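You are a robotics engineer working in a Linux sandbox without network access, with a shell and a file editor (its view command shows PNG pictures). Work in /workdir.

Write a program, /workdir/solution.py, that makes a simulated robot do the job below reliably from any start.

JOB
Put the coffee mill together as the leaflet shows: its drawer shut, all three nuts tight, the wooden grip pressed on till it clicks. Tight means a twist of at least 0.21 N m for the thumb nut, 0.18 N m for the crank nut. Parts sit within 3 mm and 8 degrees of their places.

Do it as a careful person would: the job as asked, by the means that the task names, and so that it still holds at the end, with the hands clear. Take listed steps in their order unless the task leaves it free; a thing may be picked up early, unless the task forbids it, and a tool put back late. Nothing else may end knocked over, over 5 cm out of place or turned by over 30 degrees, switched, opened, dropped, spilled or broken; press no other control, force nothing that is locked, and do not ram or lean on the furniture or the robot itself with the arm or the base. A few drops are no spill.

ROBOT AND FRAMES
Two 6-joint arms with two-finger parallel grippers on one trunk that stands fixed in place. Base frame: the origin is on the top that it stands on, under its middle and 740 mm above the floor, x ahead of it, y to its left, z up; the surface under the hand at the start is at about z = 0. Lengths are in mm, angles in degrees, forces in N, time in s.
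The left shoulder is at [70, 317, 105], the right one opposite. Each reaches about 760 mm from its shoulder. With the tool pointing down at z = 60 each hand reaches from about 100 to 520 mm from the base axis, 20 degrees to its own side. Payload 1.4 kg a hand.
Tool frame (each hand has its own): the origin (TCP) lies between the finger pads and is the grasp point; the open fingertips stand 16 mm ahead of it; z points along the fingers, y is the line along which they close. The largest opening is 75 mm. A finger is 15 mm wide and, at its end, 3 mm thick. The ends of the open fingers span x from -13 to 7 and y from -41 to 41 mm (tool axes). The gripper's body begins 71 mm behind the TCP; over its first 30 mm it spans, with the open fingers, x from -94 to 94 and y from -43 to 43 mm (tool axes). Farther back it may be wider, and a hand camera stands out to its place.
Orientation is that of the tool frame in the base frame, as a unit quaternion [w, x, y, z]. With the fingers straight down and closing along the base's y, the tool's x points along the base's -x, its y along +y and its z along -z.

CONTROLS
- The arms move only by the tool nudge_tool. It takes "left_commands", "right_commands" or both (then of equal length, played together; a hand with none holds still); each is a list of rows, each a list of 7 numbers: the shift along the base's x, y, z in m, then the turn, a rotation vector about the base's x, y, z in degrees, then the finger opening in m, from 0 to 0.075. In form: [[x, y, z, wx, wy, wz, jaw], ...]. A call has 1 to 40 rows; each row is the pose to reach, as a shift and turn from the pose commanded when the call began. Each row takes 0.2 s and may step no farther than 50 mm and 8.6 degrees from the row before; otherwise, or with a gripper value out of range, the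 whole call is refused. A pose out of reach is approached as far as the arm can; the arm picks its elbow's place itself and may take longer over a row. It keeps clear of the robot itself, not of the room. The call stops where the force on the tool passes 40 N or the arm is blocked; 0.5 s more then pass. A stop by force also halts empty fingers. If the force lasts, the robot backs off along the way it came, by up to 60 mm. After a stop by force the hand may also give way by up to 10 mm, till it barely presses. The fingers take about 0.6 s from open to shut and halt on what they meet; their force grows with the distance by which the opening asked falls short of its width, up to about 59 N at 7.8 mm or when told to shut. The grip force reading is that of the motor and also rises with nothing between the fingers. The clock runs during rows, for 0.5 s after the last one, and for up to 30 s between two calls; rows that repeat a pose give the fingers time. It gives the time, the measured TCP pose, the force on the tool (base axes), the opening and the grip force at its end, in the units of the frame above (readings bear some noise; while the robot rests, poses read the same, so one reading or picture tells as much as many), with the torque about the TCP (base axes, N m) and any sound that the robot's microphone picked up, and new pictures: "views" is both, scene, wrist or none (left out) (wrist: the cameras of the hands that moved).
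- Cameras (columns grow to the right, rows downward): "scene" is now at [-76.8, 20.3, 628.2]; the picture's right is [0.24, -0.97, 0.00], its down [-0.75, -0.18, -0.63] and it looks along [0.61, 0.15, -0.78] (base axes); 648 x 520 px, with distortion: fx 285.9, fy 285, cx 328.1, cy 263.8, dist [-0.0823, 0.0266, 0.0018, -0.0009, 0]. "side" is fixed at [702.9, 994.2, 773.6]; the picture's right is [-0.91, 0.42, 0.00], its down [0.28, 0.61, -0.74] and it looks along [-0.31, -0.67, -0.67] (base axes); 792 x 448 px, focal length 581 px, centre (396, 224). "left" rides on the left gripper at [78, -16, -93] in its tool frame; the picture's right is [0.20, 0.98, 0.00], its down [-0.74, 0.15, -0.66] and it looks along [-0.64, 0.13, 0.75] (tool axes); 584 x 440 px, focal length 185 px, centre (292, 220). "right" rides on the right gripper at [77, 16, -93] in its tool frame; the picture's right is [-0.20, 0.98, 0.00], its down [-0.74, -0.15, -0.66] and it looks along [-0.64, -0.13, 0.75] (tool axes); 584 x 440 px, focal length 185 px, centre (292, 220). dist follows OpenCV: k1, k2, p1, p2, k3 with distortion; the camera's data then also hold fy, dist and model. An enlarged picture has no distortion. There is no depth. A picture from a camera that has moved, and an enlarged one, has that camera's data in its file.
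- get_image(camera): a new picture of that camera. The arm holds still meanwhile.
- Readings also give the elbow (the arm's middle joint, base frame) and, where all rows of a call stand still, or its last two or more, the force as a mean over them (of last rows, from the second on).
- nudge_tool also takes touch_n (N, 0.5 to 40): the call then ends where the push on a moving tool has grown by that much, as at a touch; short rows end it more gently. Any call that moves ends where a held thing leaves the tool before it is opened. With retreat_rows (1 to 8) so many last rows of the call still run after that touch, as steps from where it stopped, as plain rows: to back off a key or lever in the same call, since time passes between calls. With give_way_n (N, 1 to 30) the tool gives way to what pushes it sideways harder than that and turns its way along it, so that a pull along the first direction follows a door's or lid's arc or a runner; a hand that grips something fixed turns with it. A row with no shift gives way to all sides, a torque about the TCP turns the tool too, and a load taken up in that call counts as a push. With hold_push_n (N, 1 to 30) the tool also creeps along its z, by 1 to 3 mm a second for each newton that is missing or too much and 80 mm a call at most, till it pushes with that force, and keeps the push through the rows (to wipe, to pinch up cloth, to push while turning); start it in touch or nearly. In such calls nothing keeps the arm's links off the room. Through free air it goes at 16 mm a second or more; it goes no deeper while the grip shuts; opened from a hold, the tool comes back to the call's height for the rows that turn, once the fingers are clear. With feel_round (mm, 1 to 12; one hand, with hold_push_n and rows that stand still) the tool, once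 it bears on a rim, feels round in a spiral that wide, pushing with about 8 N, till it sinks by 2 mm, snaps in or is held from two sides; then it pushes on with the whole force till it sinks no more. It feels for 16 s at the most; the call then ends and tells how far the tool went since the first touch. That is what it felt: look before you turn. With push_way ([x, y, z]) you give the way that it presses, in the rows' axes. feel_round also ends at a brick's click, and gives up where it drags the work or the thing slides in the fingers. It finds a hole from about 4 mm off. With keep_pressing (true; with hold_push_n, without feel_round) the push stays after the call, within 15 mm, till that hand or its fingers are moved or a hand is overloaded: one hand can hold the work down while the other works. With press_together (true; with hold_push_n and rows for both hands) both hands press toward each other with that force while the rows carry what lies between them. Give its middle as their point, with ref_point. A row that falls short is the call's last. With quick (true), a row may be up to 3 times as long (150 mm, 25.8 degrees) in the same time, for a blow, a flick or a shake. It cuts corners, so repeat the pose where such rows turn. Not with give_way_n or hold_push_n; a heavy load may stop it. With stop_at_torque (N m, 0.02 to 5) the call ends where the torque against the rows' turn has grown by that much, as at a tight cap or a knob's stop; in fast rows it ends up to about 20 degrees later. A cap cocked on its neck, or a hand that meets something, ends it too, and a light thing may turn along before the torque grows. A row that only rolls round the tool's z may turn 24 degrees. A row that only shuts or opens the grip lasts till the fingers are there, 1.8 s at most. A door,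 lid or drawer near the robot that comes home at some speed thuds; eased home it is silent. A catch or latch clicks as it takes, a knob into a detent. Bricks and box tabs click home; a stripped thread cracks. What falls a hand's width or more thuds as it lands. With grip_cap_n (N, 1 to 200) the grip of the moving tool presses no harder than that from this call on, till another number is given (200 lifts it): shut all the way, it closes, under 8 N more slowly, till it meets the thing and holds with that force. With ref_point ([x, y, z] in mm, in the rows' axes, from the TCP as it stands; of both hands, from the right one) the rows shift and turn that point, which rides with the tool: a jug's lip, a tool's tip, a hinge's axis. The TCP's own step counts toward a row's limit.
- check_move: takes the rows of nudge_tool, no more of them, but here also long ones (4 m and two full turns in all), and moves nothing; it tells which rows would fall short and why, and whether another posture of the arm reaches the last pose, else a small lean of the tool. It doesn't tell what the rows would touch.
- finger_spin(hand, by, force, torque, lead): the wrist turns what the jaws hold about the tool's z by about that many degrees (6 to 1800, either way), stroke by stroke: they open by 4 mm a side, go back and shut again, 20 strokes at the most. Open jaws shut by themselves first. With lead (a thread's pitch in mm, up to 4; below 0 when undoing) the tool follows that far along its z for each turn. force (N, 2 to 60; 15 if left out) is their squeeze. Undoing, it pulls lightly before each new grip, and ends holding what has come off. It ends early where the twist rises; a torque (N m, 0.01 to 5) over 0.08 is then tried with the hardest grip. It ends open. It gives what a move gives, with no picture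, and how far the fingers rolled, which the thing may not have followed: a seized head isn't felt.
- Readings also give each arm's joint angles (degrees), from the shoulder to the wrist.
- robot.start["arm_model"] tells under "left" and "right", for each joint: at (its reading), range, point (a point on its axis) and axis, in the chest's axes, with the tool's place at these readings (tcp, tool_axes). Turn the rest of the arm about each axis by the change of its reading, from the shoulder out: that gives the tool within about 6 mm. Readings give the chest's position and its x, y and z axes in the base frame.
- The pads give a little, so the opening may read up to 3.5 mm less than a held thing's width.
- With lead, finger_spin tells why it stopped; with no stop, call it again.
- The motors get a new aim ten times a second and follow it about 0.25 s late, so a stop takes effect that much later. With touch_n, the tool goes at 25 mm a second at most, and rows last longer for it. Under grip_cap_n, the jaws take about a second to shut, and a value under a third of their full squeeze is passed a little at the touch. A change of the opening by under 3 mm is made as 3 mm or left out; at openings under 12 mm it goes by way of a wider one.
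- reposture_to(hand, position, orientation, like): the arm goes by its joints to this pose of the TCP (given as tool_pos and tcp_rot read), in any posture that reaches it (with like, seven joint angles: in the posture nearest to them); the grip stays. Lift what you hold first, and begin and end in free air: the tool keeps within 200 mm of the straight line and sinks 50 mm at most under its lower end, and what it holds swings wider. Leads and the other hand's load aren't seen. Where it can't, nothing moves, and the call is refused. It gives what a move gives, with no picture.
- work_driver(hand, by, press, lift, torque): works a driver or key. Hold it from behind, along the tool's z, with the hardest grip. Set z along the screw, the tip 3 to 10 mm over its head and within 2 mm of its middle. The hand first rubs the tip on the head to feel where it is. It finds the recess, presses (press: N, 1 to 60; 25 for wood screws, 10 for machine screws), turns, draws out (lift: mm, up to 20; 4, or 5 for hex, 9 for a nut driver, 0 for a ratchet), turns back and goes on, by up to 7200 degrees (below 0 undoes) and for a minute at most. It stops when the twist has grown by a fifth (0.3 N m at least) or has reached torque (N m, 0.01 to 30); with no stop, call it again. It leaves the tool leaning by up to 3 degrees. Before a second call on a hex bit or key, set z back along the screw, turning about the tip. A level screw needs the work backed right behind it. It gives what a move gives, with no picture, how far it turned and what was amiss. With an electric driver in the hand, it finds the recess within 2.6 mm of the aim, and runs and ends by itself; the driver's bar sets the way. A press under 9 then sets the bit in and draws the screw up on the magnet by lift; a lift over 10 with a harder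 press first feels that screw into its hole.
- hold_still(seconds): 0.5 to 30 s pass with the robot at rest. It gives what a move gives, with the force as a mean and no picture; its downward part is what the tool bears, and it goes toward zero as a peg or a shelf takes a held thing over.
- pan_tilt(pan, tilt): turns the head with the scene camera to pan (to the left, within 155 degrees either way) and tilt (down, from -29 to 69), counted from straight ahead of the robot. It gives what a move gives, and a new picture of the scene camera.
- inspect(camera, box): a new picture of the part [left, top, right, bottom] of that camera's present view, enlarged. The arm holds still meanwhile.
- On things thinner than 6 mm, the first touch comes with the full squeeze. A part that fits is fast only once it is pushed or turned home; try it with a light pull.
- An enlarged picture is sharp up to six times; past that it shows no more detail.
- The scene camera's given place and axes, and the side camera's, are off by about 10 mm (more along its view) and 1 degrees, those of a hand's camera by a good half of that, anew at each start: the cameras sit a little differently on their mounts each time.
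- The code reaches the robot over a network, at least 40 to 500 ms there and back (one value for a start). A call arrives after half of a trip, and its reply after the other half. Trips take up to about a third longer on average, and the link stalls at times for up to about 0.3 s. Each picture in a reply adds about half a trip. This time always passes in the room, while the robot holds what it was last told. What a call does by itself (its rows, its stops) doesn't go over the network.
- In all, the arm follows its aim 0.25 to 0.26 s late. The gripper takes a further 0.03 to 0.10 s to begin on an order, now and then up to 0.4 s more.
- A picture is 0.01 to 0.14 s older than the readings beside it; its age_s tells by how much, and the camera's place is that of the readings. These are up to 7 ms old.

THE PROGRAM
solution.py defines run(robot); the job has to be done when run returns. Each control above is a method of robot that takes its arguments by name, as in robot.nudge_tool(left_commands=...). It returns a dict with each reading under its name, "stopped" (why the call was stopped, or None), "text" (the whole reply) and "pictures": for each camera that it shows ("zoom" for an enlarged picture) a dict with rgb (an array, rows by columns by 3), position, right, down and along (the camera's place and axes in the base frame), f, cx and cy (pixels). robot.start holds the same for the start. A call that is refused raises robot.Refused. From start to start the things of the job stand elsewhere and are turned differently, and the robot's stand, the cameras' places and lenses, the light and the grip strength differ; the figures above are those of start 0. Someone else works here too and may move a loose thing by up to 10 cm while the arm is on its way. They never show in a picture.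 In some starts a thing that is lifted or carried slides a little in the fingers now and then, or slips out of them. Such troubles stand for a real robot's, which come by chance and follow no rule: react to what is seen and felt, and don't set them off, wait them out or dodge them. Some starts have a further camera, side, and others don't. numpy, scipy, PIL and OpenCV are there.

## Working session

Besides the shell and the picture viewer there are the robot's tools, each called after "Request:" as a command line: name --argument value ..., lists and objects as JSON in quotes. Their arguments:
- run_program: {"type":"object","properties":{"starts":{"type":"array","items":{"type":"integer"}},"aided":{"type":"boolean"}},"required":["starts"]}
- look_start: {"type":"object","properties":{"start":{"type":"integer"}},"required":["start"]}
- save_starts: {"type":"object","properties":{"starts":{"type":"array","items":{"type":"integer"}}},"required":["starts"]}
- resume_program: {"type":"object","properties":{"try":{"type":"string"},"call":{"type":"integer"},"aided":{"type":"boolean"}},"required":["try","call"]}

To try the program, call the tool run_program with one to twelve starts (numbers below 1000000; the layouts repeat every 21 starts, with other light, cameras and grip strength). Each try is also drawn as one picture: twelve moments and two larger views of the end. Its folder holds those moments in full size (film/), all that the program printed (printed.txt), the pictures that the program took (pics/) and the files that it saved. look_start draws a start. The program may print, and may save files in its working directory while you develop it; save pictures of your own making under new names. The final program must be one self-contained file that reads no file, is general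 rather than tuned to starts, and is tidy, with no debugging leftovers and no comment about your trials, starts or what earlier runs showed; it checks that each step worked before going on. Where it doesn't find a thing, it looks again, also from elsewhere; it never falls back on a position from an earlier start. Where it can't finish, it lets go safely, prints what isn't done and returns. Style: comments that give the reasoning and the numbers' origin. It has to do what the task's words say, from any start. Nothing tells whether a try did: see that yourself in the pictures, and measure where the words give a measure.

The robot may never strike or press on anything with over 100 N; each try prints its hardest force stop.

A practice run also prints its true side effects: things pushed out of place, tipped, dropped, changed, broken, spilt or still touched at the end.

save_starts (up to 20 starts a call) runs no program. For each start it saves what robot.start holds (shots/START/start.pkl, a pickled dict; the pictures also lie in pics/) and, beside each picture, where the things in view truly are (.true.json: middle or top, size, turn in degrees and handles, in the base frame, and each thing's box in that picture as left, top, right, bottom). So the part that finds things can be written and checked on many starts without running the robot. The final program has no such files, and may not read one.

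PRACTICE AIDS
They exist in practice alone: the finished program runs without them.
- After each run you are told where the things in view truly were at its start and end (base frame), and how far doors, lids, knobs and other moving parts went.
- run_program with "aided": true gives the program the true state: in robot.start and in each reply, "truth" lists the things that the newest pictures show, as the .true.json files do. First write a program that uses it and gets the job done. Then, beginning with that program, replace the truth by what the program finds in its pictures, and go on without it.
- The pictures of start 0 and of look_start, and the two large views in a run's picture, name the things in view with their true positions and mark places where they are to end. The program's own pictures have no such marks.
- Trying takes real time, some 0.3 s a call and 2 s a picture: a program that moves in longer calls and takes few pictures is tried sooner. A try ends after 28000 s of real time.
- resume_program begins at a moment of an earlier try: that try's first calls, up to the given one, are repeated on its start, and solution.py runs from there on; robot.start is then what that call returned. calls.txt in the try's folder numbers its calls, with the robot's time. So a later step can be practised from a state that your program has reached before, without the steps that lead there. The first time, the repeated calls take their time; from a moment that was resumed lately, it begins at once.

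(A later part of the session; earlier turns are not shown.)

```bash
cd /workdir && cat src/h_bench.py src/j_grasps.py
```

```text
# --------------------------------------------------------------------------------------
# The bench: where the things are, and looking at them with the hand cameras.
# --------------------------------------------------------------------------------------

class Thing:
    """A part. It lies loose on the table, is held by an arm, or sits in the case."""

    def __init__(self, kind, T, bench):
        self.kind, self.bench, self.lying = kind, bench, T
        self.seat = self.holder = None          # its pose in the case's frame; the arm that holds it
        self.doubt = 5.0                        # how far off its place on the table may be

    def placed(self, x=None):
        """Its pose under a state of the calibration."""
        bearings = self.bench.bearings
        if self.holder:
            return bearings.tool(self.holder.side, self.holder.q, x) @ self.holder.hold
        if self.kind is CASE:
            return bearings.case(x)
        return self.lying if self.seat is None else bearings.case(x) @ self.seat

    T = property(placed)

    @property
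    def middle(self):
        return apply(self.T, self.kind.middle)

    @property
    def loose(self):
        """Whether it may be picked up and put aside."""
        return self.seat is None and not self.holder and not self.in_block and self.kind not in (CASE, BLOCK, LEAFLET)

    @property
    def in_block(self):
        return self.kind is SPINDLE and self.seat is None and not self.holder and tilt_of(self.lying) < 20

    def blocks(self):
        if tilt_of(self.T) < 20:
            return placed_blocks(self.kind.blocks, flat(*self.T[:2, 3], yaw_of(self.T), self.T[2, 3]))
        # Tipped over, it takes up the box that holds it.
        frame = flat(*self.middle[:2], heading(self.T[:3, 2]))
        points = apply(inv(frame) @ self.T, self.kind.mesh.points)
        return placed_blocks([slab(*np.c_[points.min(0), points.max(0)].ravel())], frame)


def levelled(kind, T, rough):
    """A fitted pose, turned about its middle till it lies as the rough one does."""
    about = apply(rough, kind.middle)
    if tilt_of(rough) > 60:
        turn = heading(T[:3, 2]) - heading(rough[:3, 2])
    else:
        turn = yaw_of(T) - yaw_of(rough) if kind.period else 0
    return shifted(turned(rough, turn * Z, about), apply(T, kind.middle) - about)


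def on_the_table(view, kind, T, rough):
    """A fitted pose, levelled and moved along the line of sight till it is as low as the rough one."""
    eye, middle = view.camera[:3, 3], apply(T, kind.middle)
    return shifted(levelled(kind, T, rough), (middle - eye) * (apply(rough, kind.middle) - middle)[2] / (middle - eye)[2])


class Bench(Rig):
    def __init__(self, robot):
        super().__init__(robot)
        self.things = []
        self.table_tints = {name: table_tint(View(picture)) for name, picture in self.lenses.items()}
        self.front_evidence = 0.0           # how much better the case has fitted than its mirror image

    def surroundings(self):
        """Blocks to keep out of, besides the things."""
        return []

    def the(self, kind):
        return next(thing for thing in self.things if thing.kind is kind)

    def arm_balls(self, side, q, gap):
        """A whole arm, more coarsely."""
        links, T = link_balls(side, q)
        hand = hand_balls(gap, self.bearings.mount(side)[:3, 3])[::-3]
        return np.vstack([links, np.c_[apply(T, hand[:, :3]), hand[:, 3] + 5]])

    def room(self, arm, skip=(), extra=()):
        other = arm.other
        blocks = [thing.blocks() for thing in self.things if thing not in skip and thing is not arm.held]
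        return Room(arm.side, self.bearings.mount(arm.side)[:3, 3], blocks + list(extra),
                    self.arm_balls(other.side, other.true_q, other.gap), self.surroundings())

    def travel(self, arm, T, jaw=None, pace=1.0):
        """Go to a pose by a path that keeps clear of everything."""
        load = None
        if arm.held:
            load = balls_of(arm.held.kind)
            load[:, :3] = apply(arm.hold, load[:, :3])
        goal = solve_arm(arm.side, T)
        path = None if goal is None else self.room(arm).path(arm.true_q, goal, arm.gap if jaw is None else max(arm.gap, jaw), load)
        if path is None:
            raise Trouble("there is no free path")
        arm.follow(path, pace, jaw, rest=1)

    def others_than(self, *things, near=None):
        """The meshes that may hide something near a point."""
        return [(other.kind.mesh, other.T) for other in self.things
                if other not in things and norm((other.middle - near)[:2]) < 140 + other.kind.radius]

    def look(self, name, points=None, around=0.0):
        return self.blank_arms(super().look(name, points, around))

    def blank_arms(self, view):
        for side, arm in self.arms.items():
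            links, T = link_balls(side, arm.true_q)
            hand = hand_balls(arm.gap, self.bearings.mount(side)[:3, 3])
            hand[:, :3] = apply(T, hand[:, :3])
            for balls in (links[:5], links[4:6], links[5:10]) + (() if side == view.name else (links[9:], hand[:-8], hand[-8:])):
                fill(view.blind, view, (balls[:, None, :3] + balls[:, 3:, None] * SPHERE).reshape(-1, 3), grow=4)
        return view

    def colours(self, view, without=()):
        """A view's colours, with the robot and the known things covered."""
        colours = Colours(view, self.table_tints[view.name])
        for mesh in view.hiders:
            fill(colours.covered, view, apply(view.camera, mesh.points), mesh.faces, 1.5)
        for mesh in FIXTURES:
            fill(colours.covered, view, mesh.points, grow=5)
        for thing in self.things:
            if thing not in without:
                self.cover(colours, thing)
        return colours

    @staticmethod
    def cover(colours, thing):
        mesh = thing.kind.mesh
        if thing.kind is LEAFLET:
            fill(colours.covered, colours.view, apply(thing.T, np.vstack([mesh.points, [(-210, 195, 0), (210, 195, 0)]])), grow=8)
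        else:
            fill(colours.covered, colours.view, apply(thing.T, mesh.points), mesh.faces, 3.5)

    def spare(self, name, thing):
        """Millimetres to leave around a thing so that it is surely in an enlarged picture."""
        doubt = self.bearings.doubt(Viewpoint(name, self.given(name), self.bearings), thing.placed, thing.middle)
        return 4 + 3 * math.sqrt(np.trace(doubt[:3, :3]) / 3)

    def sight_case(self, name, least=0.45):
        """Learn from a picture of the case. Gives the fit, or None."""
        case = self.the(CASE)
        view = self.look(name, apply(case.T, CASE.mesh.points), self.spare(name, case))
        others = self.others_than(case, near=case.middle)
        fit = self.bearings.learn(view, CASE.mesh, self.bearings.case, others, least=least)
        if fit and self.front_evidence < 0.5 and not any(thing.seat is not None for thing in self.things):
            # Only the plinth, the label and the drawer's opening tell its front from its back.
            both = [refine([view], CASE.mesh, fit.T @ flat(0, 0, turn), spread(0.5, 0.2), case.middle, others) for turn in (0, 180)]
            self.front_evidence += both[0].cover - both[1].cover
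            if self.front_evidence < 0:
                self.bearings.x[Bearings.PLACE[2]] += 180
                self.front_evidence *= -1
        return fit

    def sight_fingers(self, arm):
        """Learn the camera's mount from a picture of the fingers."""
        tips = [(x, y * (arm.gap / 2 + 8), z) for x, z in ((0, 15), (0, -35), (-35, -30)) for y in (-1, 1)]
        view = self.look(arm.side, apply(arm.T, tips), 14)
        view.hiders = []
        return self.bearings.learn(view, finger_mesh(arm.gap), lambda x: self.bearings.tool(arm.side, view.given, x),
                                   noise=spread(0.5, 0.3), least=0.6)

    def sight_loose(self, thing, name):
        """Fit a thing on the table about where it is thought to be. Gives the view and the fit, or None."""
        kind, T = thing.kind, thing.T
        view = self.look(name, apply(T, kind.mesh.points), self.spare(name, thing) + 2.5 * thing.doubt)
        colours, others = self.colours(view, [thing]), self.others_than(thing, near=thing.middle)
        blurred = self.bearings.doubt(view, thing.placed, thing.middle)

        def guesses():
            yield T, blurred + spread((thing.doubt, thing.doubt, 0.3), (0.2, 0.2, 1.5 * thing.doubt))
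            # Failing that, its colours show where to begin.
            stance = pose(-T[:3, 3] * (1, 1, 0)) @ T
            for blob in colours.blobs()[:4] if thing.loose else ():
                if colours.area(kind.paint, blob) > 0.2 * kind.paint_area:
                    for _, guess in colours.guess(kind, stance, blob)[:2]:
                        yield guess, blurred / 4 + spread((2, 2, 1), (0.2, 0.2, 6))

        for guess, prior in guesses():
            fit = locate(view, kind.mesh, guess, prior, apply(guess, kind.middle), others, tries=4, restarts=6)
            # The spindle is too thin to show a colour.
            if fit.cover > 0.4 and fit.strain < 5 and (kind is SPINDLE or colours.agreement(kind.mesh, fit.T)[0][0] > 0.3):
                return view, fit
        return None

    def sight_seated(self, thing, name, shift, turn):
        """Fit a part that is on the mill, allowing it so much play. Gives the fit, or None."""
        kind = thing.kind
        view = self.look(name, apply(thing.T, kind.mesh.points), 8 + 2.5 * np.max(shift))
        pivot = thing.T[:3, 3]
        prior = self.bearings.doubt(view, thing.placed, pivot) + spread(shift, turn, self.bearings.case())
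        fit = locate(view, kind.mesh, thing.T, prior, pivot, self.others_than(thing, near=thing.middle), tries=4, restarts=6)
        return fit if fit.cover > 0.4 and fit.count > 40 and fit.strain < 5 else None

    def sight_held(self, arm, view=None, slip=1.0):
        """Measure how the thing sits in the fingers. The pads fix its sideways place, but it
        may have slid on them or turned about the line on which they close."""
        thing = arm.held
        view = view or self.look(arm.side, apply(thing.T, thing.kind.mesh.points), 4 + 4 * slip)
        prior = spread((0.15 * slip, 0.6, 1.5 * slip), (1.0, 3 * slip, 1.5), rz(heading(arm.T[:3, 1]) - 90))
        fit = locate(view, thing.kind.mesh, thing.T, prior, apply(arm.T, (0, 0, 8)), self.others_than(thing, near=thing.middle),
                     tries=3, restarts=6)
        if fit.cover < 0.4:
            return None
        arm.hold = inv(arm.T) @ fit.T
        return fit


# --------------------------------------------------------------------------------------
# How each part can be gripped, and how it goes on.
# --------------------------------------------------------------------------------------

class Grasp:
    """The tool's pose in a part's frame, the width between the pads, and how much it is disliked."""

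    def __init__(self, width, tool, cost=0.0, opening=None):
        self.width, self.tool, self.cost = width, tool, cost
        self.opening = min(75.0, width + 16) if opening is None else opening


def pinch(width, low, depth, lean, facing=0.0, point=(0, 0), cost=0.0):
    """The fingertips go down to `low`; the pads bear on `depth` mm above that, over `point`."""
    R = tool_rot(facing, lean)
    # The pad's middle line runs 19 degrees off the tool's z, and the tip is 11 mm wide.
    beyond = min(depth / 2 * math.tan(math.radians(lean - 19)), 10)
    tip = vec(*point, low + 5.5 * abs(math.sin(math.radians(lean)))) + beyond * along(facing)
    return Grasp(width, pose(tip - R @ FINGER_TIP, R), cost + 2 * (lean < 0) + max(lean - 45, 0) / 10)


def pinch_at(width, point, lean, facing=0.0, cost=0.0):
    """A point is taken in the middle of the pads, 7 mm from their tips."""
    R = tool_rot(facing, lean)
    return Grasp(width, pose(point - R @ (-2, 0, FINGER_TIP[2] - 7), R), cost)


def clear_of(kind, grasps):
    """The grasps in which nothing but the pads touches the part."""
    blocks = placed_blocks(kind.blocks, np.eye(4))

    def clear(grasp, gap):
        balls = hand_balls(gap, vec(78, 0, -93))
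        return gaps_to(blocks, np.c_[apply(grasp.tool, balls[:, :3]), balls[:, 3]]).min() > 0.3

    return [grasp for grasp in grasps if clear(grasp, grasp.width + 2) and clear(grasp, grasp.opening)]


# Above the spindle the arm needs a lean of 35 or more. Past 48 the camera meets the table,
# unless the fingertips stay higher. Much lean also reaches farthest.
LEANS = (-25, 0, 15, 28, 35, 41, 47)
ROUND = range(0, 360, 15)
GRASPS = {kind: [pinch(*numbers, lean) for lean in LEANS] for kind, numbers in (
    (WASHER, (19, 1.5, 6)), (CONE, (24, 1.5, 4)), (SLEEVE, (18, 8, 14)), (THUMB_NUT, (28.8, 5, 8)), (COVER, (58, 8.5, 7)),
    (GRIND_RING, (37, 2, 9)), (LOCK_RING, (26, 1.5, 6)), (CRANK_NUT, (27.4, 4, 10)), (BURR, (35.4, 10, 10)))}
GRASPS[COVER].append(pinch(58, 10, 4, 50, cost=2))
GRASPS[BURR].append(pinch(35.4, 13, 6, 51, cost=2))
GRASPS[SPINDLE] = [pinch(6, low, 25, lean, cost=abs(lean - 25) / 10) for low in (52, 72) for lean in (-10, 10, 25, 40, 55, 70)]
GRASPS[HOPPER] = clear_of(HOPPER, [pinch(57, low, depth, lean, facing, cost=cost) for facing in range(0, 180, 15) for low, depth, leans, cost in (
    (25, 20, (15, 35, 45, 54), 0), (35, 20, (0, 45, 59), 1), (46, 9, (64,), 3)) for lean in leans])
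GRASPS[CRANK] = clear_of(CRANK, [pinch(14, 1.5, 8, lean, facing, (32, 0)) for facing in (0, 180) for lean in LEANS]
                         + [pinch(23.8, 2.5, 10, lean, facing, cost=3) for facing in ROUND for lean in (0, 35, 46)]
                         + [pinch(8, 13, 12, lean, facing, (CRANK_THROW, 0), 9) for facing in ROUND for lean in (20, 50)])
# The grip lies on its side, so the lean on the mill is that on the table and 85 more.
GRASPS[GRIP] = ([pinch_at(24, (0, 0, 10), lean) for lean in (55, 65, 75, 85, 100, 115, 130)]
                + [pinch_at(24, (0, 0, 10), -lean, 180) for lean in (50, 65, 80, 95, 115)])
# The drawer goes in held across its box or by its front; for reach alone it may be taken farther back.
DRAWER_PUTS = clear_of(DRAWER, [pinch(52, 18, 15, lean, facing, (0, y), y / 10) for lean in (-20, 0, 20, 35, 45, 52)
                                for facing in (90, 270) for y in (14, 24, 34, 46)]
                       + [pinch(7, 36.5, 6, lean, facing, (0, -3.5), 2) for lean in (-15, 0, 15, 30, 45, 57) for facing in (0, 180)])
GRASPS[DRAWER] = DRAWER_PUTS + clear_of(DRAWER, [pinch(52, 24, 10, lean, facing, (0, y), 7) for lean in (45, 55) for facing in (90, 270) for y in (60, 82)])
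# It is shut by the knob: pinched, or else pushed with the side of the shut fingers.
DRAWER_SHUTS = (clear_of(DRAWER, [pinch(17.8, 18, 8, lean, facing, (0, -24)) for lean in (-25, -12, 0, 15, 40, 52) for facing in (90, 270)])
                + [Grasp(0, pinch(0, 17, 10, lean, facing, (0, -33.5)).tool, 6, 0) for lean in (-15, 0, 20, 35, 48) for facing in (0, 180)])
# The case can't be lifted. It is slid, pinched between the burr's recess and the top's edge.
CASE_GRASPS = ([pinch(41.2, 82.5, 6, lean, facing, (0, y)) for lean in (0, 15, 30, 42) for facing in (0, 180) for y in (-39.2, 39.2)]
               + [pinch(60, 82.5, 6, lean, facing, (x, 0), 4) for lean in (0, 15, 30) for facing in (90, 270) for x in (-48, 48)])
# In the crank's frame: holding its pin, turning it by the grip, and squeezing the grip on against its underside.
PIN_GRASPS = [pinch_at(8, (CRANK_THROW, 0, 23), lean, facing) for lean in (50, 70, 90) for facing in ROUND]
KNOB_GRASPS = [pinch_at(27, (CRANK_THROW, 0, 34), lean, facing) for lean in (50, 70, 90) for facing in ROUND]
SQUEEZES = [Grasp(48, pose((CRANK_THROW, 0, 26), tool_rot(facing, 90) @ rz(roll)) @ pose((3, 0, -3)), opening=75) for facing in ROUND for roll in (-90, 90)]
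# Holes by which a thing out of reach can be raked in: their middles and radii.
HOOKS = {kind: [((0, 0, kind.height), 4.8)] for kind in (WASHER, THUMB_NUT, COVER, GRIND_RING, LOCK_RING)}
HOOKS.update({BURR: [((0, 0, BURR.height), 13.9)], CRANK: [((0, 0, 13.6), 4)], HOPPER: [((x, 0, 5.2), 4.9) for x in (-STUD_OUT, STUD_OUT)]})


def likes(kind, T=None):
    """The turns about its own axis that leave a part as it was; none count while it lies on its side."""
    lying = T is not None and 45 < tilt_of(T) < 135
    return [pose(R=rz(turn)) for turn in ([0] if lying else range(0, 360, kind.period or 15))]


def backed_off(T, distance):
    """The pose from which the tool comes in: between straight above and straight behind."""
    return shifted(T, distance * unit(2 * Z - T[:3, 2]))


class Fitting:
    """How a part goes on; all heights are those of its bottom. It ends at `seat`, may catch at the
    `gates` unless it is within `capture` mm, and is let go at `release`. Where its turn matters,
    a miss is also answered with the `twists`."""

    def __init__(self, seat, gates, capture, release=None, twists=(0,), hover=None):
        self.seat, self.gates, self.capture, self.twists = seat, gates, capture, twists
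        self.release = seat if release is None else release
        self.hover = gates[0] + 12 if hover is None else hover


SPINDLE_TOP, SQUARE_END = SPINDLE_FOOT + SPINDLE_LENGTH, SPINDLE_FOOT + SQUARE_TOP
DRAWER_SEAT = pose((0, -54.9, 14))
# The first three rings slide the last of their way, since the hand can't follow them down the spindle.
FITTINGS = {BURR: Fitting(HEX_FLOOR, [CASE_TOP], 1.3, twists=(0, 0, 3, -3)),
            SPINDLE: Fitting(SPINDLE_FOOT, [HEX_FLOOR], 1.3, hover=114),
            WASHER: Fitting(85, [SPINDLE_TOP, SQUARE_END], 3, 140),
            CONE: Fitting(93, [SPINDLE_TOP, SQUARE_END], 3, 140),
            SLEEVE: Fitting(115, [SPINDLE_TOP, SQUARE_END], 3, 135),
            HOPPER: Fitting(CASE_TOP, [STUD_TOP], 1.6, twists=(0, 0, 1.5, -1.5), hover=SPINDLE_TOP + 8),
            THUMB_NUT: Fitting(94.6, [STUD_TOP], 1.5, 102.3),
            COVER: Fitting(142, [SPINDLE_TOP, SQUARE_END, 147.3], 2.5),
            GRIND_RING: Fitting(158, [SPINDLE_TOP, SQUARE_END], 3, 159.5),
            LOCK_RING: Fitting(170, [SPINDLE_TOP, SQUARE_END], 3, 171.5),
            CRANK: Fitting(178, [SPINDLE_TOP, SQUARE_END], 1.2, twists=(0, 0, 14, -14, 30, -30)),
            CRANK_NUT: Fitting(191.4, [SPINDLE_TOP], 1.5, 198),
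            GRIP: Fitting(188, [206], 1.4, 194)}


def seat_of(kind, crank=0.0, stud=0.0):
    """A part's place in the case's frame, when the crank points that way."""
    if kind is DRAWER:
        return DRAWER_SEAT
    T = flat(stud, 0, crank if kind in (CRANK, GRIP) else 0, FITTINGS[kind].seat)
    return T @ pose((CRANK_THROW, 0, 0)) if kind is GRIP else T


def mill_blocks(C, before, crank=0.0):
    """The case at C with the parts that go on before this one. The thumb nuts hide beside the hopper."""
    kinds = itertools.takewhile(lambda kind: kind is not before, [DRAWER, *FITTINGS])
    return [placed_blocks(CASE.blocks, C)] + [placed_blocks(kind.blocks, C @ seat_of(kind, crank)) for kind in kinds if kind is not THUMB_NUT]
```

```bash
cd /workdir && cat src/l_hands.py
```

```text
# --------------------------------------------------------------------------------------
# Taking, moving and putting down.
# --------------------------------------------------------------------------------------

class Hands(Planner):
    def begin(self, way):
        """Give the way's arm, with the other one out of its way."""
        arm = self.arms[way.side]
        self.park(arm.other, avoid=way.balls)
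        return arm

    def settle(self, arm, T, within=0.45, tries=6):
        """The joints stick and stop some 0.5 mm off, at random; nudge them till the TCP is at T."""
        for _ in range(tries):
            if norm((T[:3, 3] - arm.T[:3, 3]) * (1, 1, 0.5)) < within:
                return
            arm.trim(0.7)
            arm.play([arm.command_for(T)] * 2)

    def sink(self, arm, T, speed=25):
        """Lower the hand to T. Gives whether it got there: the joints' friction alone leaves it
        up to 1.2 mm short, and beyond that the arm bears on something with 3 N for each mm."""
        arm.line(T, speed=speed, rest=1)
        if 1.0 < arm.T[2, 3] - T[2, 3] < 2.0:
            arm.line(shifted(T, -1.5 * Z), speed=speed, rest=1)
        return arm.T[2, 3] - T[2, 3] < 1.0

    def come_in(self, arm, T, via):
        """The last of the way to a grasp, after the hand's droop has been made good."""
        arm.trim()
        arm.line(via, T, speed=60, rest=1)
        if norm(arm.T[:3, 3] - T[:3, 3]) > 4:
            arm.line(via, speed=60)
            raise Trouble("the fingers met something")
        self.settle(arm, T, 0.9, 2)

    def close_on(self, arm, grasp, what, back=None):
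        """The pads give, so the opening reads about a millimetre under the width."""
        arm.grip(0)
        if abs(arm.gap - grasp.width + 1) > 3:
            arm.grip(grasp.opening)
            arm.line(backed_off(arm.aimed, 30) if back is None else back, speed=60)
            raise Trouble(f"the fingers missed the {what}")

    def approach(self, arm, thing, way, distance=40):
        """Come near a thing on the table and look at it. Gives the way's goal as the hand's camera has it."""
        self.travel(arm, backed_off(way.goal @ way.grasp.tool, distance), way.grasp.opening)
        seen = self.sight_loose(thing, arm.side)
        if seen is None:
            self.forget(thing)
            raise Trouble(f"the {thing.kind.name} isn't where it was")
        before, T = thing.T, levelled(thing.kind, seen[1].T, thing.T)
        thing.lying, thing.doubt = shifted(T, (before - T)[2, 3] * Z), 3.0
        distance, angle = apart(before, thing.lying)
        if distance > 20 + thing.kind.radius / 5 or angle > 15:
            raise Trouble(f"the {thing.kind.name} has been moved")
        return T @ inv(before) @ way.goal

    def take_thing(self, thing, way):
        arm, grasp = self.begin(way), way.grasp
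        seen = self.approach(arm, thing, way)
        T = seen @ grasp.tool
        self.come_in(arm, T, backed_off(T, 20))
        self.close_on(arm, grasp, thing.kind.name)
        # Closing, the pads have centred it between them.
        hold = inv(arm.T) @ seen
        arm.held, arm.grasp, thing.holder = thing, grasp, arm
        arm.hold = shifted(hold, -(hold @ grasp.tool)[1, 3] * Y)
        arm.line(shifted(arm.aimed, 40 * Z) if thing.kind is SPINDLE else backed_off(arm.aimed, 32), speed=60, rest=1)
        arm.trim()
        self.check_hold(arm)

    @staticmethod
    def check_grip(arm):
        if arm.gap < arm.grasp.width - 4.5:
            raise Trouble(f"the {arm.held.kind.name} has slipped out")

    def check_hold(self, arm):
        """See that the thing is still in the fingers, and how."""
        self.check_grip(arm)
        return self.sight_held(arm) or self.sight_held(arm, slip=3)

    def let_go(self, arm, seat=None, more=10):
        thing = arm.held
        thing.seat, thing.holder, arm.held = seat, None, None
        arm.grip(min(75, arm.grasp.width + more))

    def put_down(self, arm, way):
        thing = arm.held
        self.travel(arm, backed_off(way.goal @ inv(arm.hold), 30))
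        arm.trim()
        self.check_hold(arm)
        T = way.goal @ inv(arm.hold)
        arm.line(shifted(T, 5 * Z), speed=60)
        self.sink(arm, shifted(T, 0.5 * Z))
        thing.lying = levelled(thing.kind, thing.T, way.goal)
        thing.lying, thing.doubt = shifted(thing.lying, (way.goal - thing.lying)[2, 3] * Z), 3.0
        self.let_go(arm, more=14)
        arm.line(backed_off(arm.aimed, 35))
        arm.trim()

    def rake(self, thing, way):
        arm = self.begin(way)
        T = self.approach(arm, thing, way, 30) @ way.grasp.tool
        arm.trim()
        arm.line(shifted(T, 8 * Z), speed=40, rest=1)
        self.settle(arm, shifted(T, 8 * Z), 0.7, 3)
        arm.line(T, speed=20, rest=1)
        arm.line(shifted(T, way.extra), speed=25)
        arm.line(backed_off(shifted(T, way.extra), 30), rest=1)
        thing.lying, thing.doubt = shifted(thing.lying, way.extra / 2), 9.0
        seen = self.sight_loose(thing, arm.side)
        if seen:
            self.lay(thing, *seen)
        else:
            self.forget(thing)
            raise Trouble(f"the {thing.kind.name} was lost from sight")

    def clear(self, way, keep_out=None, depth=0):
        """Move the first loose thing out of a way."""
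        if depth > 2:
            raise Trouble("too much is in the way")
        self.shift(way.blockers[0], (), way.balls if keep_out is None else np.vstack([way.balls, keep_out]), depth + 1)

    def shift(self, thing, wanted=(), keep_out=None, depth=0):
        """Make one move toward having a thing where a wanted way can take it, or else out of the way."""
        judge = Judge(self, [thing])
        holds = ranked(way for side in SIDES for grasp in GRASPS[thing.kind] for way in judge.picks(thing.kind, thing.T, side, grasp)[:1])
        way = holds[0] if holds else self.rake_way(thing)
        if way is None:
            raise Trouble(f"the {thing.kind.name} is out of reach")
        if way.blockers:
            return self.clear(way, keep_out, depth)
        if not holds:
            return self.rake(thing, way)
        # A few of each arm's holds are enough to choose from.
        holds = [hold for side in SIDES for hold in [hold for hold in holds if hold.side == side and not hold.blockers][:4]]
        plan = self.put_aside_way(thing, holds, wanted, keep_out) or self.put_aside_way(thing, holds, (), keep_out)
        if plan is None:
            raise Trouble(f"there is no room for the {thing.kind.name}")
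        self.take_thing(thing, plan[0])
        self.park(thing.holder.other, avoid=plan[1].balls)
        return self.put_down(thing.holder, plan[1])

    def put_away(self, arm):
        """Put what the hand holds down on a free spot."""
        hold = Way(arm.side, Grasp(arm.grasp.width, inv(arm.hold)), None, 0, None, [])
        plan = self.put_aside_way(arm.held, [hold])
        if plan is None:
            raise Trouble(f"there is no room for the {arm.held.kind.name}")
        self.put_down(arm, plan[1])

    def fetch(self, kind, find_ways):
        """Get a part into a hand such that one of the ways to put it on is open. Gives that way."""
        for _ in range(14):
            ways = find_ways()
            if not ways:
                raise Trouble(f"no hand can put the {kind.name} on")
            arm = next((arm for arm in self.arms.values() if arm.held), None)
            if arm:
                way = best(way for way in ways if way.side == arm.side and way.grasp is arm.grasp and arm.held.kind is kind)
                if way:
                    return way
                self.put_away(arm)
            things = [thing for thing in self.things if thing.kind is kind and thing.seat is None]
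            if ways[0].blockers and ways[0].blockers[0] not in things:
                self.clear(ways[0])
                continue
            # Putting it down and taking it anew is worth 12 points of a way's score.
            good = [way for way in ways if set(way.blockers) <= set(things) and (way.score > ways[0].score - 12 or kind is SPINDLE)]
            options = [(way.score + pick.score, thing, way, pick) for thing in things for judge in [Judge(self, [thing])]
                       for way in good for pick in judge.picks(kind, thing.T, way.side, way.grasp)[:1]]
            if options:
                _, thing, way, pick = max(options, key=lambda option: option[0])
                if not pick.blockers:
                    self.take_thing(thing, pick)
                    self.begin(way)
                    return way
                if thing.in_block:
                    self.clear(pick)
                    continue
            thing = min(things, key=lambda thing: norm(thing.middle - ARM_FOOT[ways[0].side]))
            if thing.in_block:
                raise Trouble("no hand reaches both the spindle and the case")
            self.shift(thing, good[:6] or ways[:1])
        raise Trouble(f"the {kind.name} couldn't be brought to hand")

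    def slide_case(self, way):
        """The case drags with some 12 N, which bends the soft wrist by 10 degrees. So it goes by short
        steps, each aimed past its goal by most of what the joints are lagging."""
        arm, grasp = self.begin(way), way.grasp
        self.travel(arm, shifted(self.bearings.case() @ grasp.tool, 35 * Z), grasp.opening)
        self.find_case(arm.side)
        T = self.bearings.case() @ grasp.tool
        self.come_in(arm, T, shifted(T, 15 * Z))
        self.close_on(arm, grasp, CASE.name)
        hold = inv(arm.T) @ self.bearings.case()
        try:
            for _ in range(70):
                now = arm.T @ hold
                now = flat(*now[:2, 3], yaw_of(now))
                self.bearings.forget_case(now, 6, 5)
                distance, angle = apart(now, way.goal)
                if distance < 5 and angle < 3 or arm.gap < grasp.width - 6:
                    break
                wanted = solve_arm(arm.side, between(now, way.goal, min(1, 12 / (distance + 1e-6), 5 / (angle + 1e-6))) @ inv(hold))
                aimed = solve_arm(arm.side, arm.aim)
                if wanted is None or aimed is None:
                    break
                aim = forward(arm.side, aimed + 0.9 * (wanted - arm.true_q))
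                arm.play([between(arm.aim, aim, share) for share in (1 / 3, 2 / 3, 1)], pressing=True)
        finally:
            arm.line(arm.T, rest=1)
            arm.grip(grasp.opening)
            arm.line(shifted(arm.aimed, 35 * Z), rest=1)
            arm.trim()
        if not self.find_case(arm.side):
            self.park(arm)
            if not self.find_case("scene"):
                raise Trouble("the case was lost from sight")

    def place_case(self, *needs):
        """Have the case stand where the last of these needs is met; if it has to move, preferably an earlier one."""
        for _ in range(20):
            if needs[-1](self.bearings.case()):
                return
            way = next(filter(None, map(self.case_move, needs)), None)
            if way is None:
                raise Trouble("there is no place for the case at which the hands can work")
            judge = Judge(self)
            for _ in range(12):
                way.blockers = judge.in_the_way(way.balls)[0]
                if not way.blockers:
                    self.slide_case(way)
                    break
                self.clear(way)
                judge = Judge(self)
        raise Trouble("the case couldn't be brought within reach")
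```

```bash
cd /workdir && cat src/m_mill.py
```

```text
# --------------------------------------------------------------------------------------
# Putting the mill together. Each step may be begun again after any trouble.
# --------------------------------------------------------------------------------------

class Thread:
    """A nut is turned with the jaws `squeeze` mm under its width, so that they slip on it at 0.4 to
    0.55 N m. It is tight once the twist has stayed `rise` N m over its free value for `confirm` degrees."""

    def __init__(self, pitch, squeeze, rise, confirm):
        self.pitch, self.squeeze, self.rise, self.confirm = pitch, squeeze, rise, confirm


THREADS = {THUMB_NUT: Thread(1.25, 6.2, 0.2, 40), CRANK_NUT: Thread(1.0, 9, 0.25, 220)}


class Mill(Hands):
    def seated(self, kind, stud=None):
        """The part of this kind that is on the mill, or on that stud; else None."""
        return next((thing for thing in self.things if thing.kind is kind and thing.seat is not None
                     and (stud is None or thing.seat[0, 3] * stud > 0)), None)

    @property
    def crank(self):
        """The way that the crank points, in the case's frame."""
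        return yaw_of(self.the(CRANK).seat)

    def feel_in(self, arm, P):
        """Lower the held part to where it is let go; P is its pose when seated. The wrist is too soft
        to slide a part about, so it is dabbed down where the hole most likely is, and each miss rules
        out what lies around. Gives P as it was felt."""
        kind, fitting = arm.held.kind, FITTINGS[arm.held.kind]
        ticks = np.arange(-20, 21) * 0.35
        grid = np.stack(np.meshgrid(ticks, ticks, 0, indexing="ij"), -1)[:, :, 0]
        offsets, higher = grid @ rz(heading(arm.T[:3, 1]) - 90).T, 0.0

        def tool(P, height):
            return shifted(P, (height + higher - fitting.seat) * Z) @ inv(arm.hold)

        def height():
            return arm.held.T[2, 3] - P[2, 3] + fitting.seat - higher

        for gate in fitting.gates:
            # The pads leave less doubt across the fingers than along them.
            belief = (1 + ((grid / (3, 1.8, 1)) ** 2).sum(2)) ** -3
            floor = max(gate - 7, fitting.release)
            for dab, twist in enumerate(itertools.cycle(fitting.twists if gate == fitting.gates[-1] else (0,))):
                landed = offsets.reshape(-1, 3)[ndimage.gaussian_filter(belief, fitting.capture / 0.7).argmax()]
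                aim = shifted(P, landed) @ flat(0, 0, twist)
                if dab or gate == fitting.gates[0]:
                    # Coming from above, the joints have taken up their play before the last step.
                    arm.line(tool(aim, gate + 8), tool(aim, gate + 3), speed=40, rest=1)
                    self.settle(arm, tool(aim, gate + 3), max(0.5, fitting.capture / 2.5), 3)
                    landed = (arm.held.T - P)[:3, 3] * (1, 1, 0)
                if self.sink(arm, tool(aim, gate - 3)):
                    self.sink(arm, tool(aim, floor))
                self.check_grip(arm)
                if height() < floor + 2.2:
                    break
                if dab == 11:
                    raise Trouble(f"the {kind.name} doesn't go on")
                belief *= 1 - 0.85 * np.exp(-(((offsets - landed) ** 2).sum(2) / fitting.capture ** 2) ** 2)
                higher = min(higher + max(height() - gate, 0), 4)
                arm.line(tool(aim, gate + 5), speed=40)
            P = aim
        if floor > fitting.release:
            self.sink(arm, tool(P, fitting.release), 40)
        if height() > fitting.release + 3:
            raise Trouble(f"the {kind.name} sticks on its way")
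        return P

    def rise(self, arm, by):
        arm.trim()
        arm.line(shifted(arm.aimed, max(by, 1) * Z), speed=70, rest=1)

    def put_on(self, kind, find_ways):
        """Fetch a part, put it on and open the fingers. Gives the way in which that was done."""
        way, fitting = self.fetch(kind, find_ways), FITTINGS[kind]
        arm = self.arms[way.side]
        self.travel(arm, shifted(self.bearings.case() @ way.goal, (fitting.hover - fitting.seat) * Z) @ inv(arm.hold))
        arm.trim()
        self.check_hold(arm)
        if not self.find_case(arm.side):
            self.find_case("scene")
        P = self.bearings.case() @ way.goal
        if kind is GRIP:
            self.sight_crank(arm.side)
            P = pose(apply(self.the(CRANK).T, (CRANK_THROW, 0, 10)), P[:3, :3])
        try:
            P = inv(self.bearings.case()) @ self.feel_in(arm, P)
        except Trouble:
            self.rise(arm, fitting.hover - arm.held.T[2, 3])
            raise
        # A nut rests where its thread begins, and the grip where it begins to bind.
        self.let_go(arm, shifted(P, (fitting.release - fitting.seat) * Z) if kind in (*THREADS, GRIP) else pose(way.goal[:3, 3], P[:3, :3]))
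        return way

    def fit(self, kind, find_ways=None):
        """Put on a part that needs no fastening, and see that it has got to its seat."""
        fitting = FITTINGS[kind]
        if not self.seated(kind):
            arm = self.arms[self.put_on(kind, find_ways or (lambda: self.fitting_ways(kind, self.bearings.case()))).side]
            self.rise(arm, fitting.hover - fitting.release)
            self.check_seat(self.seated(kind), arm)

    def check_seat(self, thing, arm):
        self.sight_seated(thing, arm.side, (1, 1, 2), (1, 1, 2))

    def fit_crank(self):
        """Of the four ways in which it fits the spindle's square, one in which the nut can be tightened is liked best."""
        C, first = self.bearings.case(), yaw_of(self.the(SPINDLE).seat)
        worth = {crank: max((way.extra for way in self.crank_nut_ways(C, crank)), default=0) / 4 for crank in first + np.arange(0, 360, 90)}

        def find_ways():
            ways = []
            for crank, bonus in worth.items():
                for way in self.fitting_ways(CRANK, self.bearings.case(), [seat_of(CRANK, crank)]):
                    way.score += bonus
                    ways.append(way)
            return ranked(ways)

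        self.fit(CRANK, find_ways)

    def set_crank(self, seat):
        grip = self.seated(GRIP)
        if grip:
            grip.seat = seat @ inv(self.the(CRANK).seat) @ grip.seat
        self.the(CRANK).seat = seat

    def sight_crank(self, name):
        """It turns freely, and droops by some 4 degrees until its nut is tight."""
        for turn in (5, 20):
            fit = self.sight_seated(self.the(CRANK), name, 1.0, (2, 2, turn))
            if fit:
                self.set_crank(inv(self.bearings.case()) @ fit.T)
                return True
        return False

    def reach_crank(self, way):
        """Bring the open fingers around the crank's pin or grip. Gives the arm."""
        arm, point = self.arms[way.side], way.grasp.tool[:3, 3]
        T = way.goal @ way.grasp.tool
        self.travel(arm, T @ pose((0, 0, -40)), max(way.grasp.opening, 34))
        self.sight_crank(arm.side)
        moved = apply(self.the(CRANK).T, point) - T[:3, 3]
        if norm(moved) > 15:
            raise Trouble("the crank has turned")
        self.come_in(arm, shifted(T, moved), shifted(T, moved) @ pose((0, 0, -25)))
        return arm

    def leave_crank(self, arm, opening):
        arm.grip(max(opening, 34))
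        arm.line(arm.aimed @ pose((0, 0, -35)), speed=70, rest=1)
        arm.trim()

    def swing_crank(self, goals, before):
        """Turn the crank till it points the nearest of these ways."""
        for _ in range(8):
            turns = sorted((wrap(goal - self.crank) for goal in goals), key=abs)
            if abs(turns[0]) < 4:
                return
            grasps = KNOB_GRASPS if self.seated(GRIP) else PIN_GRASPS
            way = next(filter(None, (self.swing_way(self.crank, turn, grasps, before) for turn in turns)), None)
            if way is None:
                break
            self.begin(way)
            arm = self.reach_crank(way)
            self.close_on(arm, way.grasp, CRANK.name, arm.aimed @ pose((0, 0, -35)))
            droop = (arm.aimed - way.goal @ way.grasp.tool)[2, 3] * Z
            try:
                arm.line(*(shifted(T, droop) for T in way.extra), speed=70, rest=1)
                self.set_crank(flat(0, 0, way.turn) @ self.the(CRANK).seat)
            finally:
                self.leave_crank(arm, way.grasp.opening)
            self.sight_crank(arm.side)
        raise Trouble("the crank can't be turned to where it is wanted")

    def screw(self, nut, way, helper=None):
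        """Turn a nut clockwise, stroke by stroke, till it is tight. The open fingers are around it."""
        arm, thread, fitting = self.arms[way.side], THREADS[nut.kind], FITTINGS[nut.kind]
        width, span, rows = way.grasp.width, way.extra, math.ceil(way.extra / 15)
        turns = span / 2 * np.cos(np.linspace(0, math.pi, rows + 1))
        P, free, strained = pose(nut.T[:3, 3], (self.bearings.case() @ way.goal)[:3, :3]), [], 0
        # Both nuts run down in about six turns.
        for stroke in range(math.ceil(9.5 * 360 / span)):
            # The hand sinks with the thread, and bears down by 0.7 mm more so that the thread takes.
            sinking = min(thread.pitch * span / 360, P[2, 3] - fitting.seat)
            arc = [arm.command_for(P @ flat(0, 0, turn, (turn / span - 0.5) * (sinking + 0.7)) @ way.grasp.tool) for turn in turns]
            back = [arm.aim] * 2 + arc[-2::-1] if stroke else arc[rows // 2::-1]
            arm.play(back + arc[:1] * 3 + arc[1:], [width + 9] * (len(back) + 1) + [width - thread.squeeze] * (rows + 2), quick=True)
            if abs(arm.gap - width + 1) > 3.5:
                raise Trouble(f"the fingers lost the {nut.kind.name}")
            # Where the nut has drawn the hand, there its axis lies.
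            P = shifted(P, 0.4 * (arm.T - arm.aimed)[:3, 3] * (1, 1, 0) - sinking * Z)
            nut.seat[2, 3] = P[2, 3]
            if arm.twist > np.median(free or [0.07]) + thread.rise:
                strained += 1
            else:
                free, strained = free + [arm.twist], 0
            self.stroked(nut, arm, helper, stroke)
            if (strained - 1) * span >= thread.confirm:
                return
            # The nut levels the crank, which lifts its pin; the other hand goes along.
            if helper and abs((helper.T - helper.aimed)[2, 3]) > 1.2:
                helper.play([shifted(helper.aim, (helper.T - helper.aimed)[2, 3] * Z)])
        raise Trouble(f"the {nut.kind.name} doesn't get tight")

    def stroked(self, *a):
        pass

    def fasten(self, kind, find_ways, stud=None):
        """Put a nut on and tighten it."""
        if self.seated(kind, stud):
            way = best(find_ways())
            if way is None or way.blockers:
                raise Trouble(f"no hand can turn the {kind.name}")
            arm, T = self.begin(way), pose(self.seated(kind, stud).T[:3, 3], (self.bearings.case() @ way.goal)[:3, :3]) @ way.grasp.tool
            self.travel(arm, shifted(T, 22 * Z), way.grasp.opening)
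            self.come_in(arm, T, shifted(T, 12 * Z))
        else:
            way = self.put_on(kind, find_ways)
        arm, nut, helper = self.arms[way.side], self.seated(kind, stud), None
        try:
            if way.helper:
                helper = self.reach_crank(way.helper)
                self.close_on(helper, way.helper.grasp, CRANK.name, helper.aimed @ pose((0, 0, -35)))
            self.screw(nut, way, helper)
        finally:
            arm.trim()
            arm.grip(way.grasp.width + 10)
            self.rise(arm, 24)
            if helper and helper.jaw == 0:
                self.leave_crank(helper, 34)
        nut.seat[2, 3] = FITTINGS[kind].seat
        self.check_seat(nut, arm)

    def fasten_thumb_nut(self, stud):
        self.fasten(THUMB_NUT, lambda: self.thumb_nut_ways(self.bearings.case(), stud), stud)

    def turn_crank_till(self, suits, before):
        """Swing the crank, unless it points a way that suits already."""
        if not suits(self.crank):
            nearest = sorted(self.crank + np.arange(-165, 181, 15), key=lambda crank: abs(crank - self.crank))
            # A way suits only with 15 degrees to spare, since the swing isn't exact.
            goals = list(itertools.islice((crank for crank in nearest if suits(crank) and suits(crank + 15 * np.sign(crank - self.crank))), 1))
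            if goals:
                self.swing_crank([goals[0] + 7 * np.sign(goals[0] - self.crank)], before)

    def fasten_crank_nut(self):
        def find_ways(crank=None):
            return self.crank_nut_ways(self.bearings.case(), self.crank if crank is None else crank)

        self.sight_crank("scene")
        if not any(arm.held for arm in self.arms.values()):
            self.turn_crank_till(lambda crank: any(way.extra >= 60 for way in find_ways(crank)), CRANK_NUT)
        self.fasten(CRANK_NUT, find_ways)
        self.set_crank(seat_of(CRANK, self.crank))

    def fit_grip(self):
        """The soft wrist can't press it on, so the jaws squeeze it down against the crank's underside."""
        self.sight_crank("scene")
        if not self.seated(GRIP):
            if not any(arm.held for arm in self.arms.values()):
                self.turn_crank_till(lambda crank: self.grip_ways(self.bearings.case(), crank), GRIP)
            arm = self.arms[self.put_on(GRIP, lambda: self.grip_ways(self.bearings.case(), self.crank)).side]
            self.rise(arm, 30)
        way = best(self.crank_grasp_ways(self.bearings.case(), self.crank, SQUEEZES, None))
        if way is None:
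            raise Trouble("no hand can press the grip on")
        self.begin(way)
        arm = self.reach_crank(way)
        try:
            clicked = "click" in arm.play([arm.aim] * 5, 0)["text"]
            height = arm.gap
        finally:
            self.leave_crank(arm, 75)
        if not clicked and abs(height - way.grasp.width + 1) > 1.5:
            raise Trouble("the grip doesn't click home")
        self.the(GRIP).seat = seat_of(GRIP, self.crank)

    def insert_drawer(self):
        """Its back end is set on the plinth's ledge, which is level with the opening's floor, and pushed in."""
        if self.seated(DRAWER):
            return
        way = self.fetch(DRAWER, lambda: self.drawer_ways(self.bearings.case()))
        arm = self.arms[way.side]

        def tool(aside, out, up):
            return self.bearings.case() @ DRAWER_SEAT @ pose((aside, -out, up)) @ inv(arm.hold)

        self.travel(arm, tool(0, 104, 30))
        arm.trim()
        self.check_hold(arm)
        if not self.find_case(arm.side):
            self.find_case("scene")
        # The opening leaves 4.3 mm on either side, and 4.5 above.
        for aside, up in ((0, 0.5), (0, -2), (3.5, 0), (-3.5, 0), (0, 3)):
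            arm.line(tool(aside, 104, up + 3), tool(aside, 104, up), speed=40, rest=1)
            self.settle(arm, tool(aside, 104, up), 0.9, 2)
            for out in (90, 82, way.extra):
                T = tool(aside * (out > 80), out, up * (out > 80))
                arm.line(T, speed=35, rest=1)
                if abs((T - arm.T)[:3, 3] @ self.bearings.case()[:3, 1]) > 4:
                    break
            else:
                self.check_grip(arm)
                self.let_go(arm, DRAWER_SEAT @ pose((0, -way.extra, 0)))
                arm.line(backed_off(arm.aimed, 35), speed=70, rest=1)
                arm.trim()
                return
            arm.line(tool(aside, 104, up + 1), speed=40)
        self.rise(arm, 30)
        raise Trouble("the drawer doesn't go in")

    def sight_drawer(self, name):
        """Gives how far it stands aside and out, or None."""
        drawer = self.the(DRAWER)
        fit = self.sight_seated(drawer, name, (2, 4, 0.7), (1.5, 0.3, 1.5))
        if fit is None:
            return None
        drawer.seat = inv(self.bearings.case()) @ fit.T
        return (drawer.seat - DRAWER_SEAT)[:2, 3] * (1, -1)

    def shut_drawer(self):
        drawer = self.the(DRAWER)
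        way = best(self.shutting_ways(self.bearings.case(), (DRAWER_SEAT - drawer.seat)[1, 3]))
        if way is None:
            raise Trouble("no hand can shut the drawer")
        for _ in range(4):
            if way.blockers:
                self.clear(way)
                way.blockers = Judge(self).in_the_way(way.balls)[0]
        arm, grasp = self.begin(way), way.grasp
        # Shut fingers come down 5 mm before the knob.
        at_knob = pose((0, 0 if grasp.width else -5, 0)) @ grasp.tool
        self.travel(arm, backed_off(drawer.T @ at_knob, 35), grasp.opening)
        self.find_case(arm.side)
        self.sight_drawer(arm.side)
        T = pose(apply(drawer.T, at_knob[:3, 3]), (self.bearings.case() @ at_knob)[:3, :3])
        self.come_in(arm, T, backed_off(T, 18))
        if grasp.width:
            self.close_on(arm, grasp, "drawer's knob")
        # 3 mm past its place takes up the joints' friction and doesn't yet move the case.
        near, home = (self.bearings.case() @ DRAWER_SEAT @ pose((0, -out, 0)) @ grasp.tool for out in (6, -3))
        try:
            if (DRAWER_SEAT - drawer.seat)[1, 3] > 8:
                arm.line(near, speed=50)
            arm.line(home, speed=15, rest=2)
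            drawer.seat = DRAWER_SEAT
        finally:
            arm.trim()
            arm.grip(grasp.opening)
            arm.line(backed_off(shifted(arm.aimed, -3 * self.bearings.case()[:3, 1]), 35), speed=60, rest=1)
        self.find_case(arm.side)
        off = self.sight_drawer(arm.side)
        if off is not None and (off[1] > 2 or grasp.width and abs(off[0]) > 2.3):
            raise Trouble("the drawer isn't home")

    def recover(self):
        """After a trouble: take fresh readings, and give up for lost what has left the fingers."""
        for arm in self.arms.values():
            arm.trim()
            arm.play([arm.aim])
            if arm.held and arm.gap < arm.grasp.width - 4.5:
                self.things.remove(arm.held)
                arm.held = None

    def insist(self, step, *arguments):
        for attempt in range(6):
            try:
                if attempt:
                    self.recover()
                if step != self.survey:
                    self.check_things()
                return step(*arguments)
            except Trouble as trouble:
                print(f"Trouble: {trouble}")
                self.troubled(trouble)
                last = trouble
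        raise last

    def troubled(self, trouble):
        pass

    def steps(self):
        # A slide isn't exact, so its goal has to suit with something to spare.
        def roomy(C):
            return self.suits_mill(C, 70)

        def suits_both(C):
            return self.suits_drawer(C) and roomy(C)

        return [("find the parts", self.survey),
                ("make way for the drawer", self.place_case, suits_both, self.suits_drawer),
                ("put the drawer in", self.insert_drawer),
                ("shut the drawer", self.shut_drawer),
                ("bring the case within reach", self.place_case, roomy, self.suits_mill),
                *((f"put the {kind.name} on", self.fit, kind) for kind in (BURR, SPINDLE, WASHER, CONE, SLEEVE, HOPPER)),
                ("tighten the first thumb nut", self.fasten_thumb_nut, -STUD_OUT),
                ("tighten the second thumb nut", self.fasten_thumb_nut, STUD_OUT),
                *((f"put the {kind.name} on", self.fit, kind) for kind in (COVER, GRIND_RING, LOCK_RING)),
                ("put the crank arm on", self.fit_crank),
                ("tighten the crank nut", self.fasten_crank_nut),
                ("press the wooden grip on", self.fit_grip)]

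    def stand_clear(self):
        """Put down whatever is held, and draw both hands back."""
        for arm in self.arms.values():
            try:
                self.recover()
                if arm.held:
                    self.put_away(arm)
                self.park(arm)
            except Trouble as trouble:
                print(f"The {arm.side} hand couldn't be cleared: {trouble}")


def run(robot):
    mill = Mill(robot)
    steps = mill.steps()
    try:
        while steps:
            mill.insist(*steps[0][1:])
            print("Done:", steps.pop(0)[0])
    except Trouble:
        print("Not done:", "; ".join(step[0] for step in steps))
    mill.stand_clear()
```

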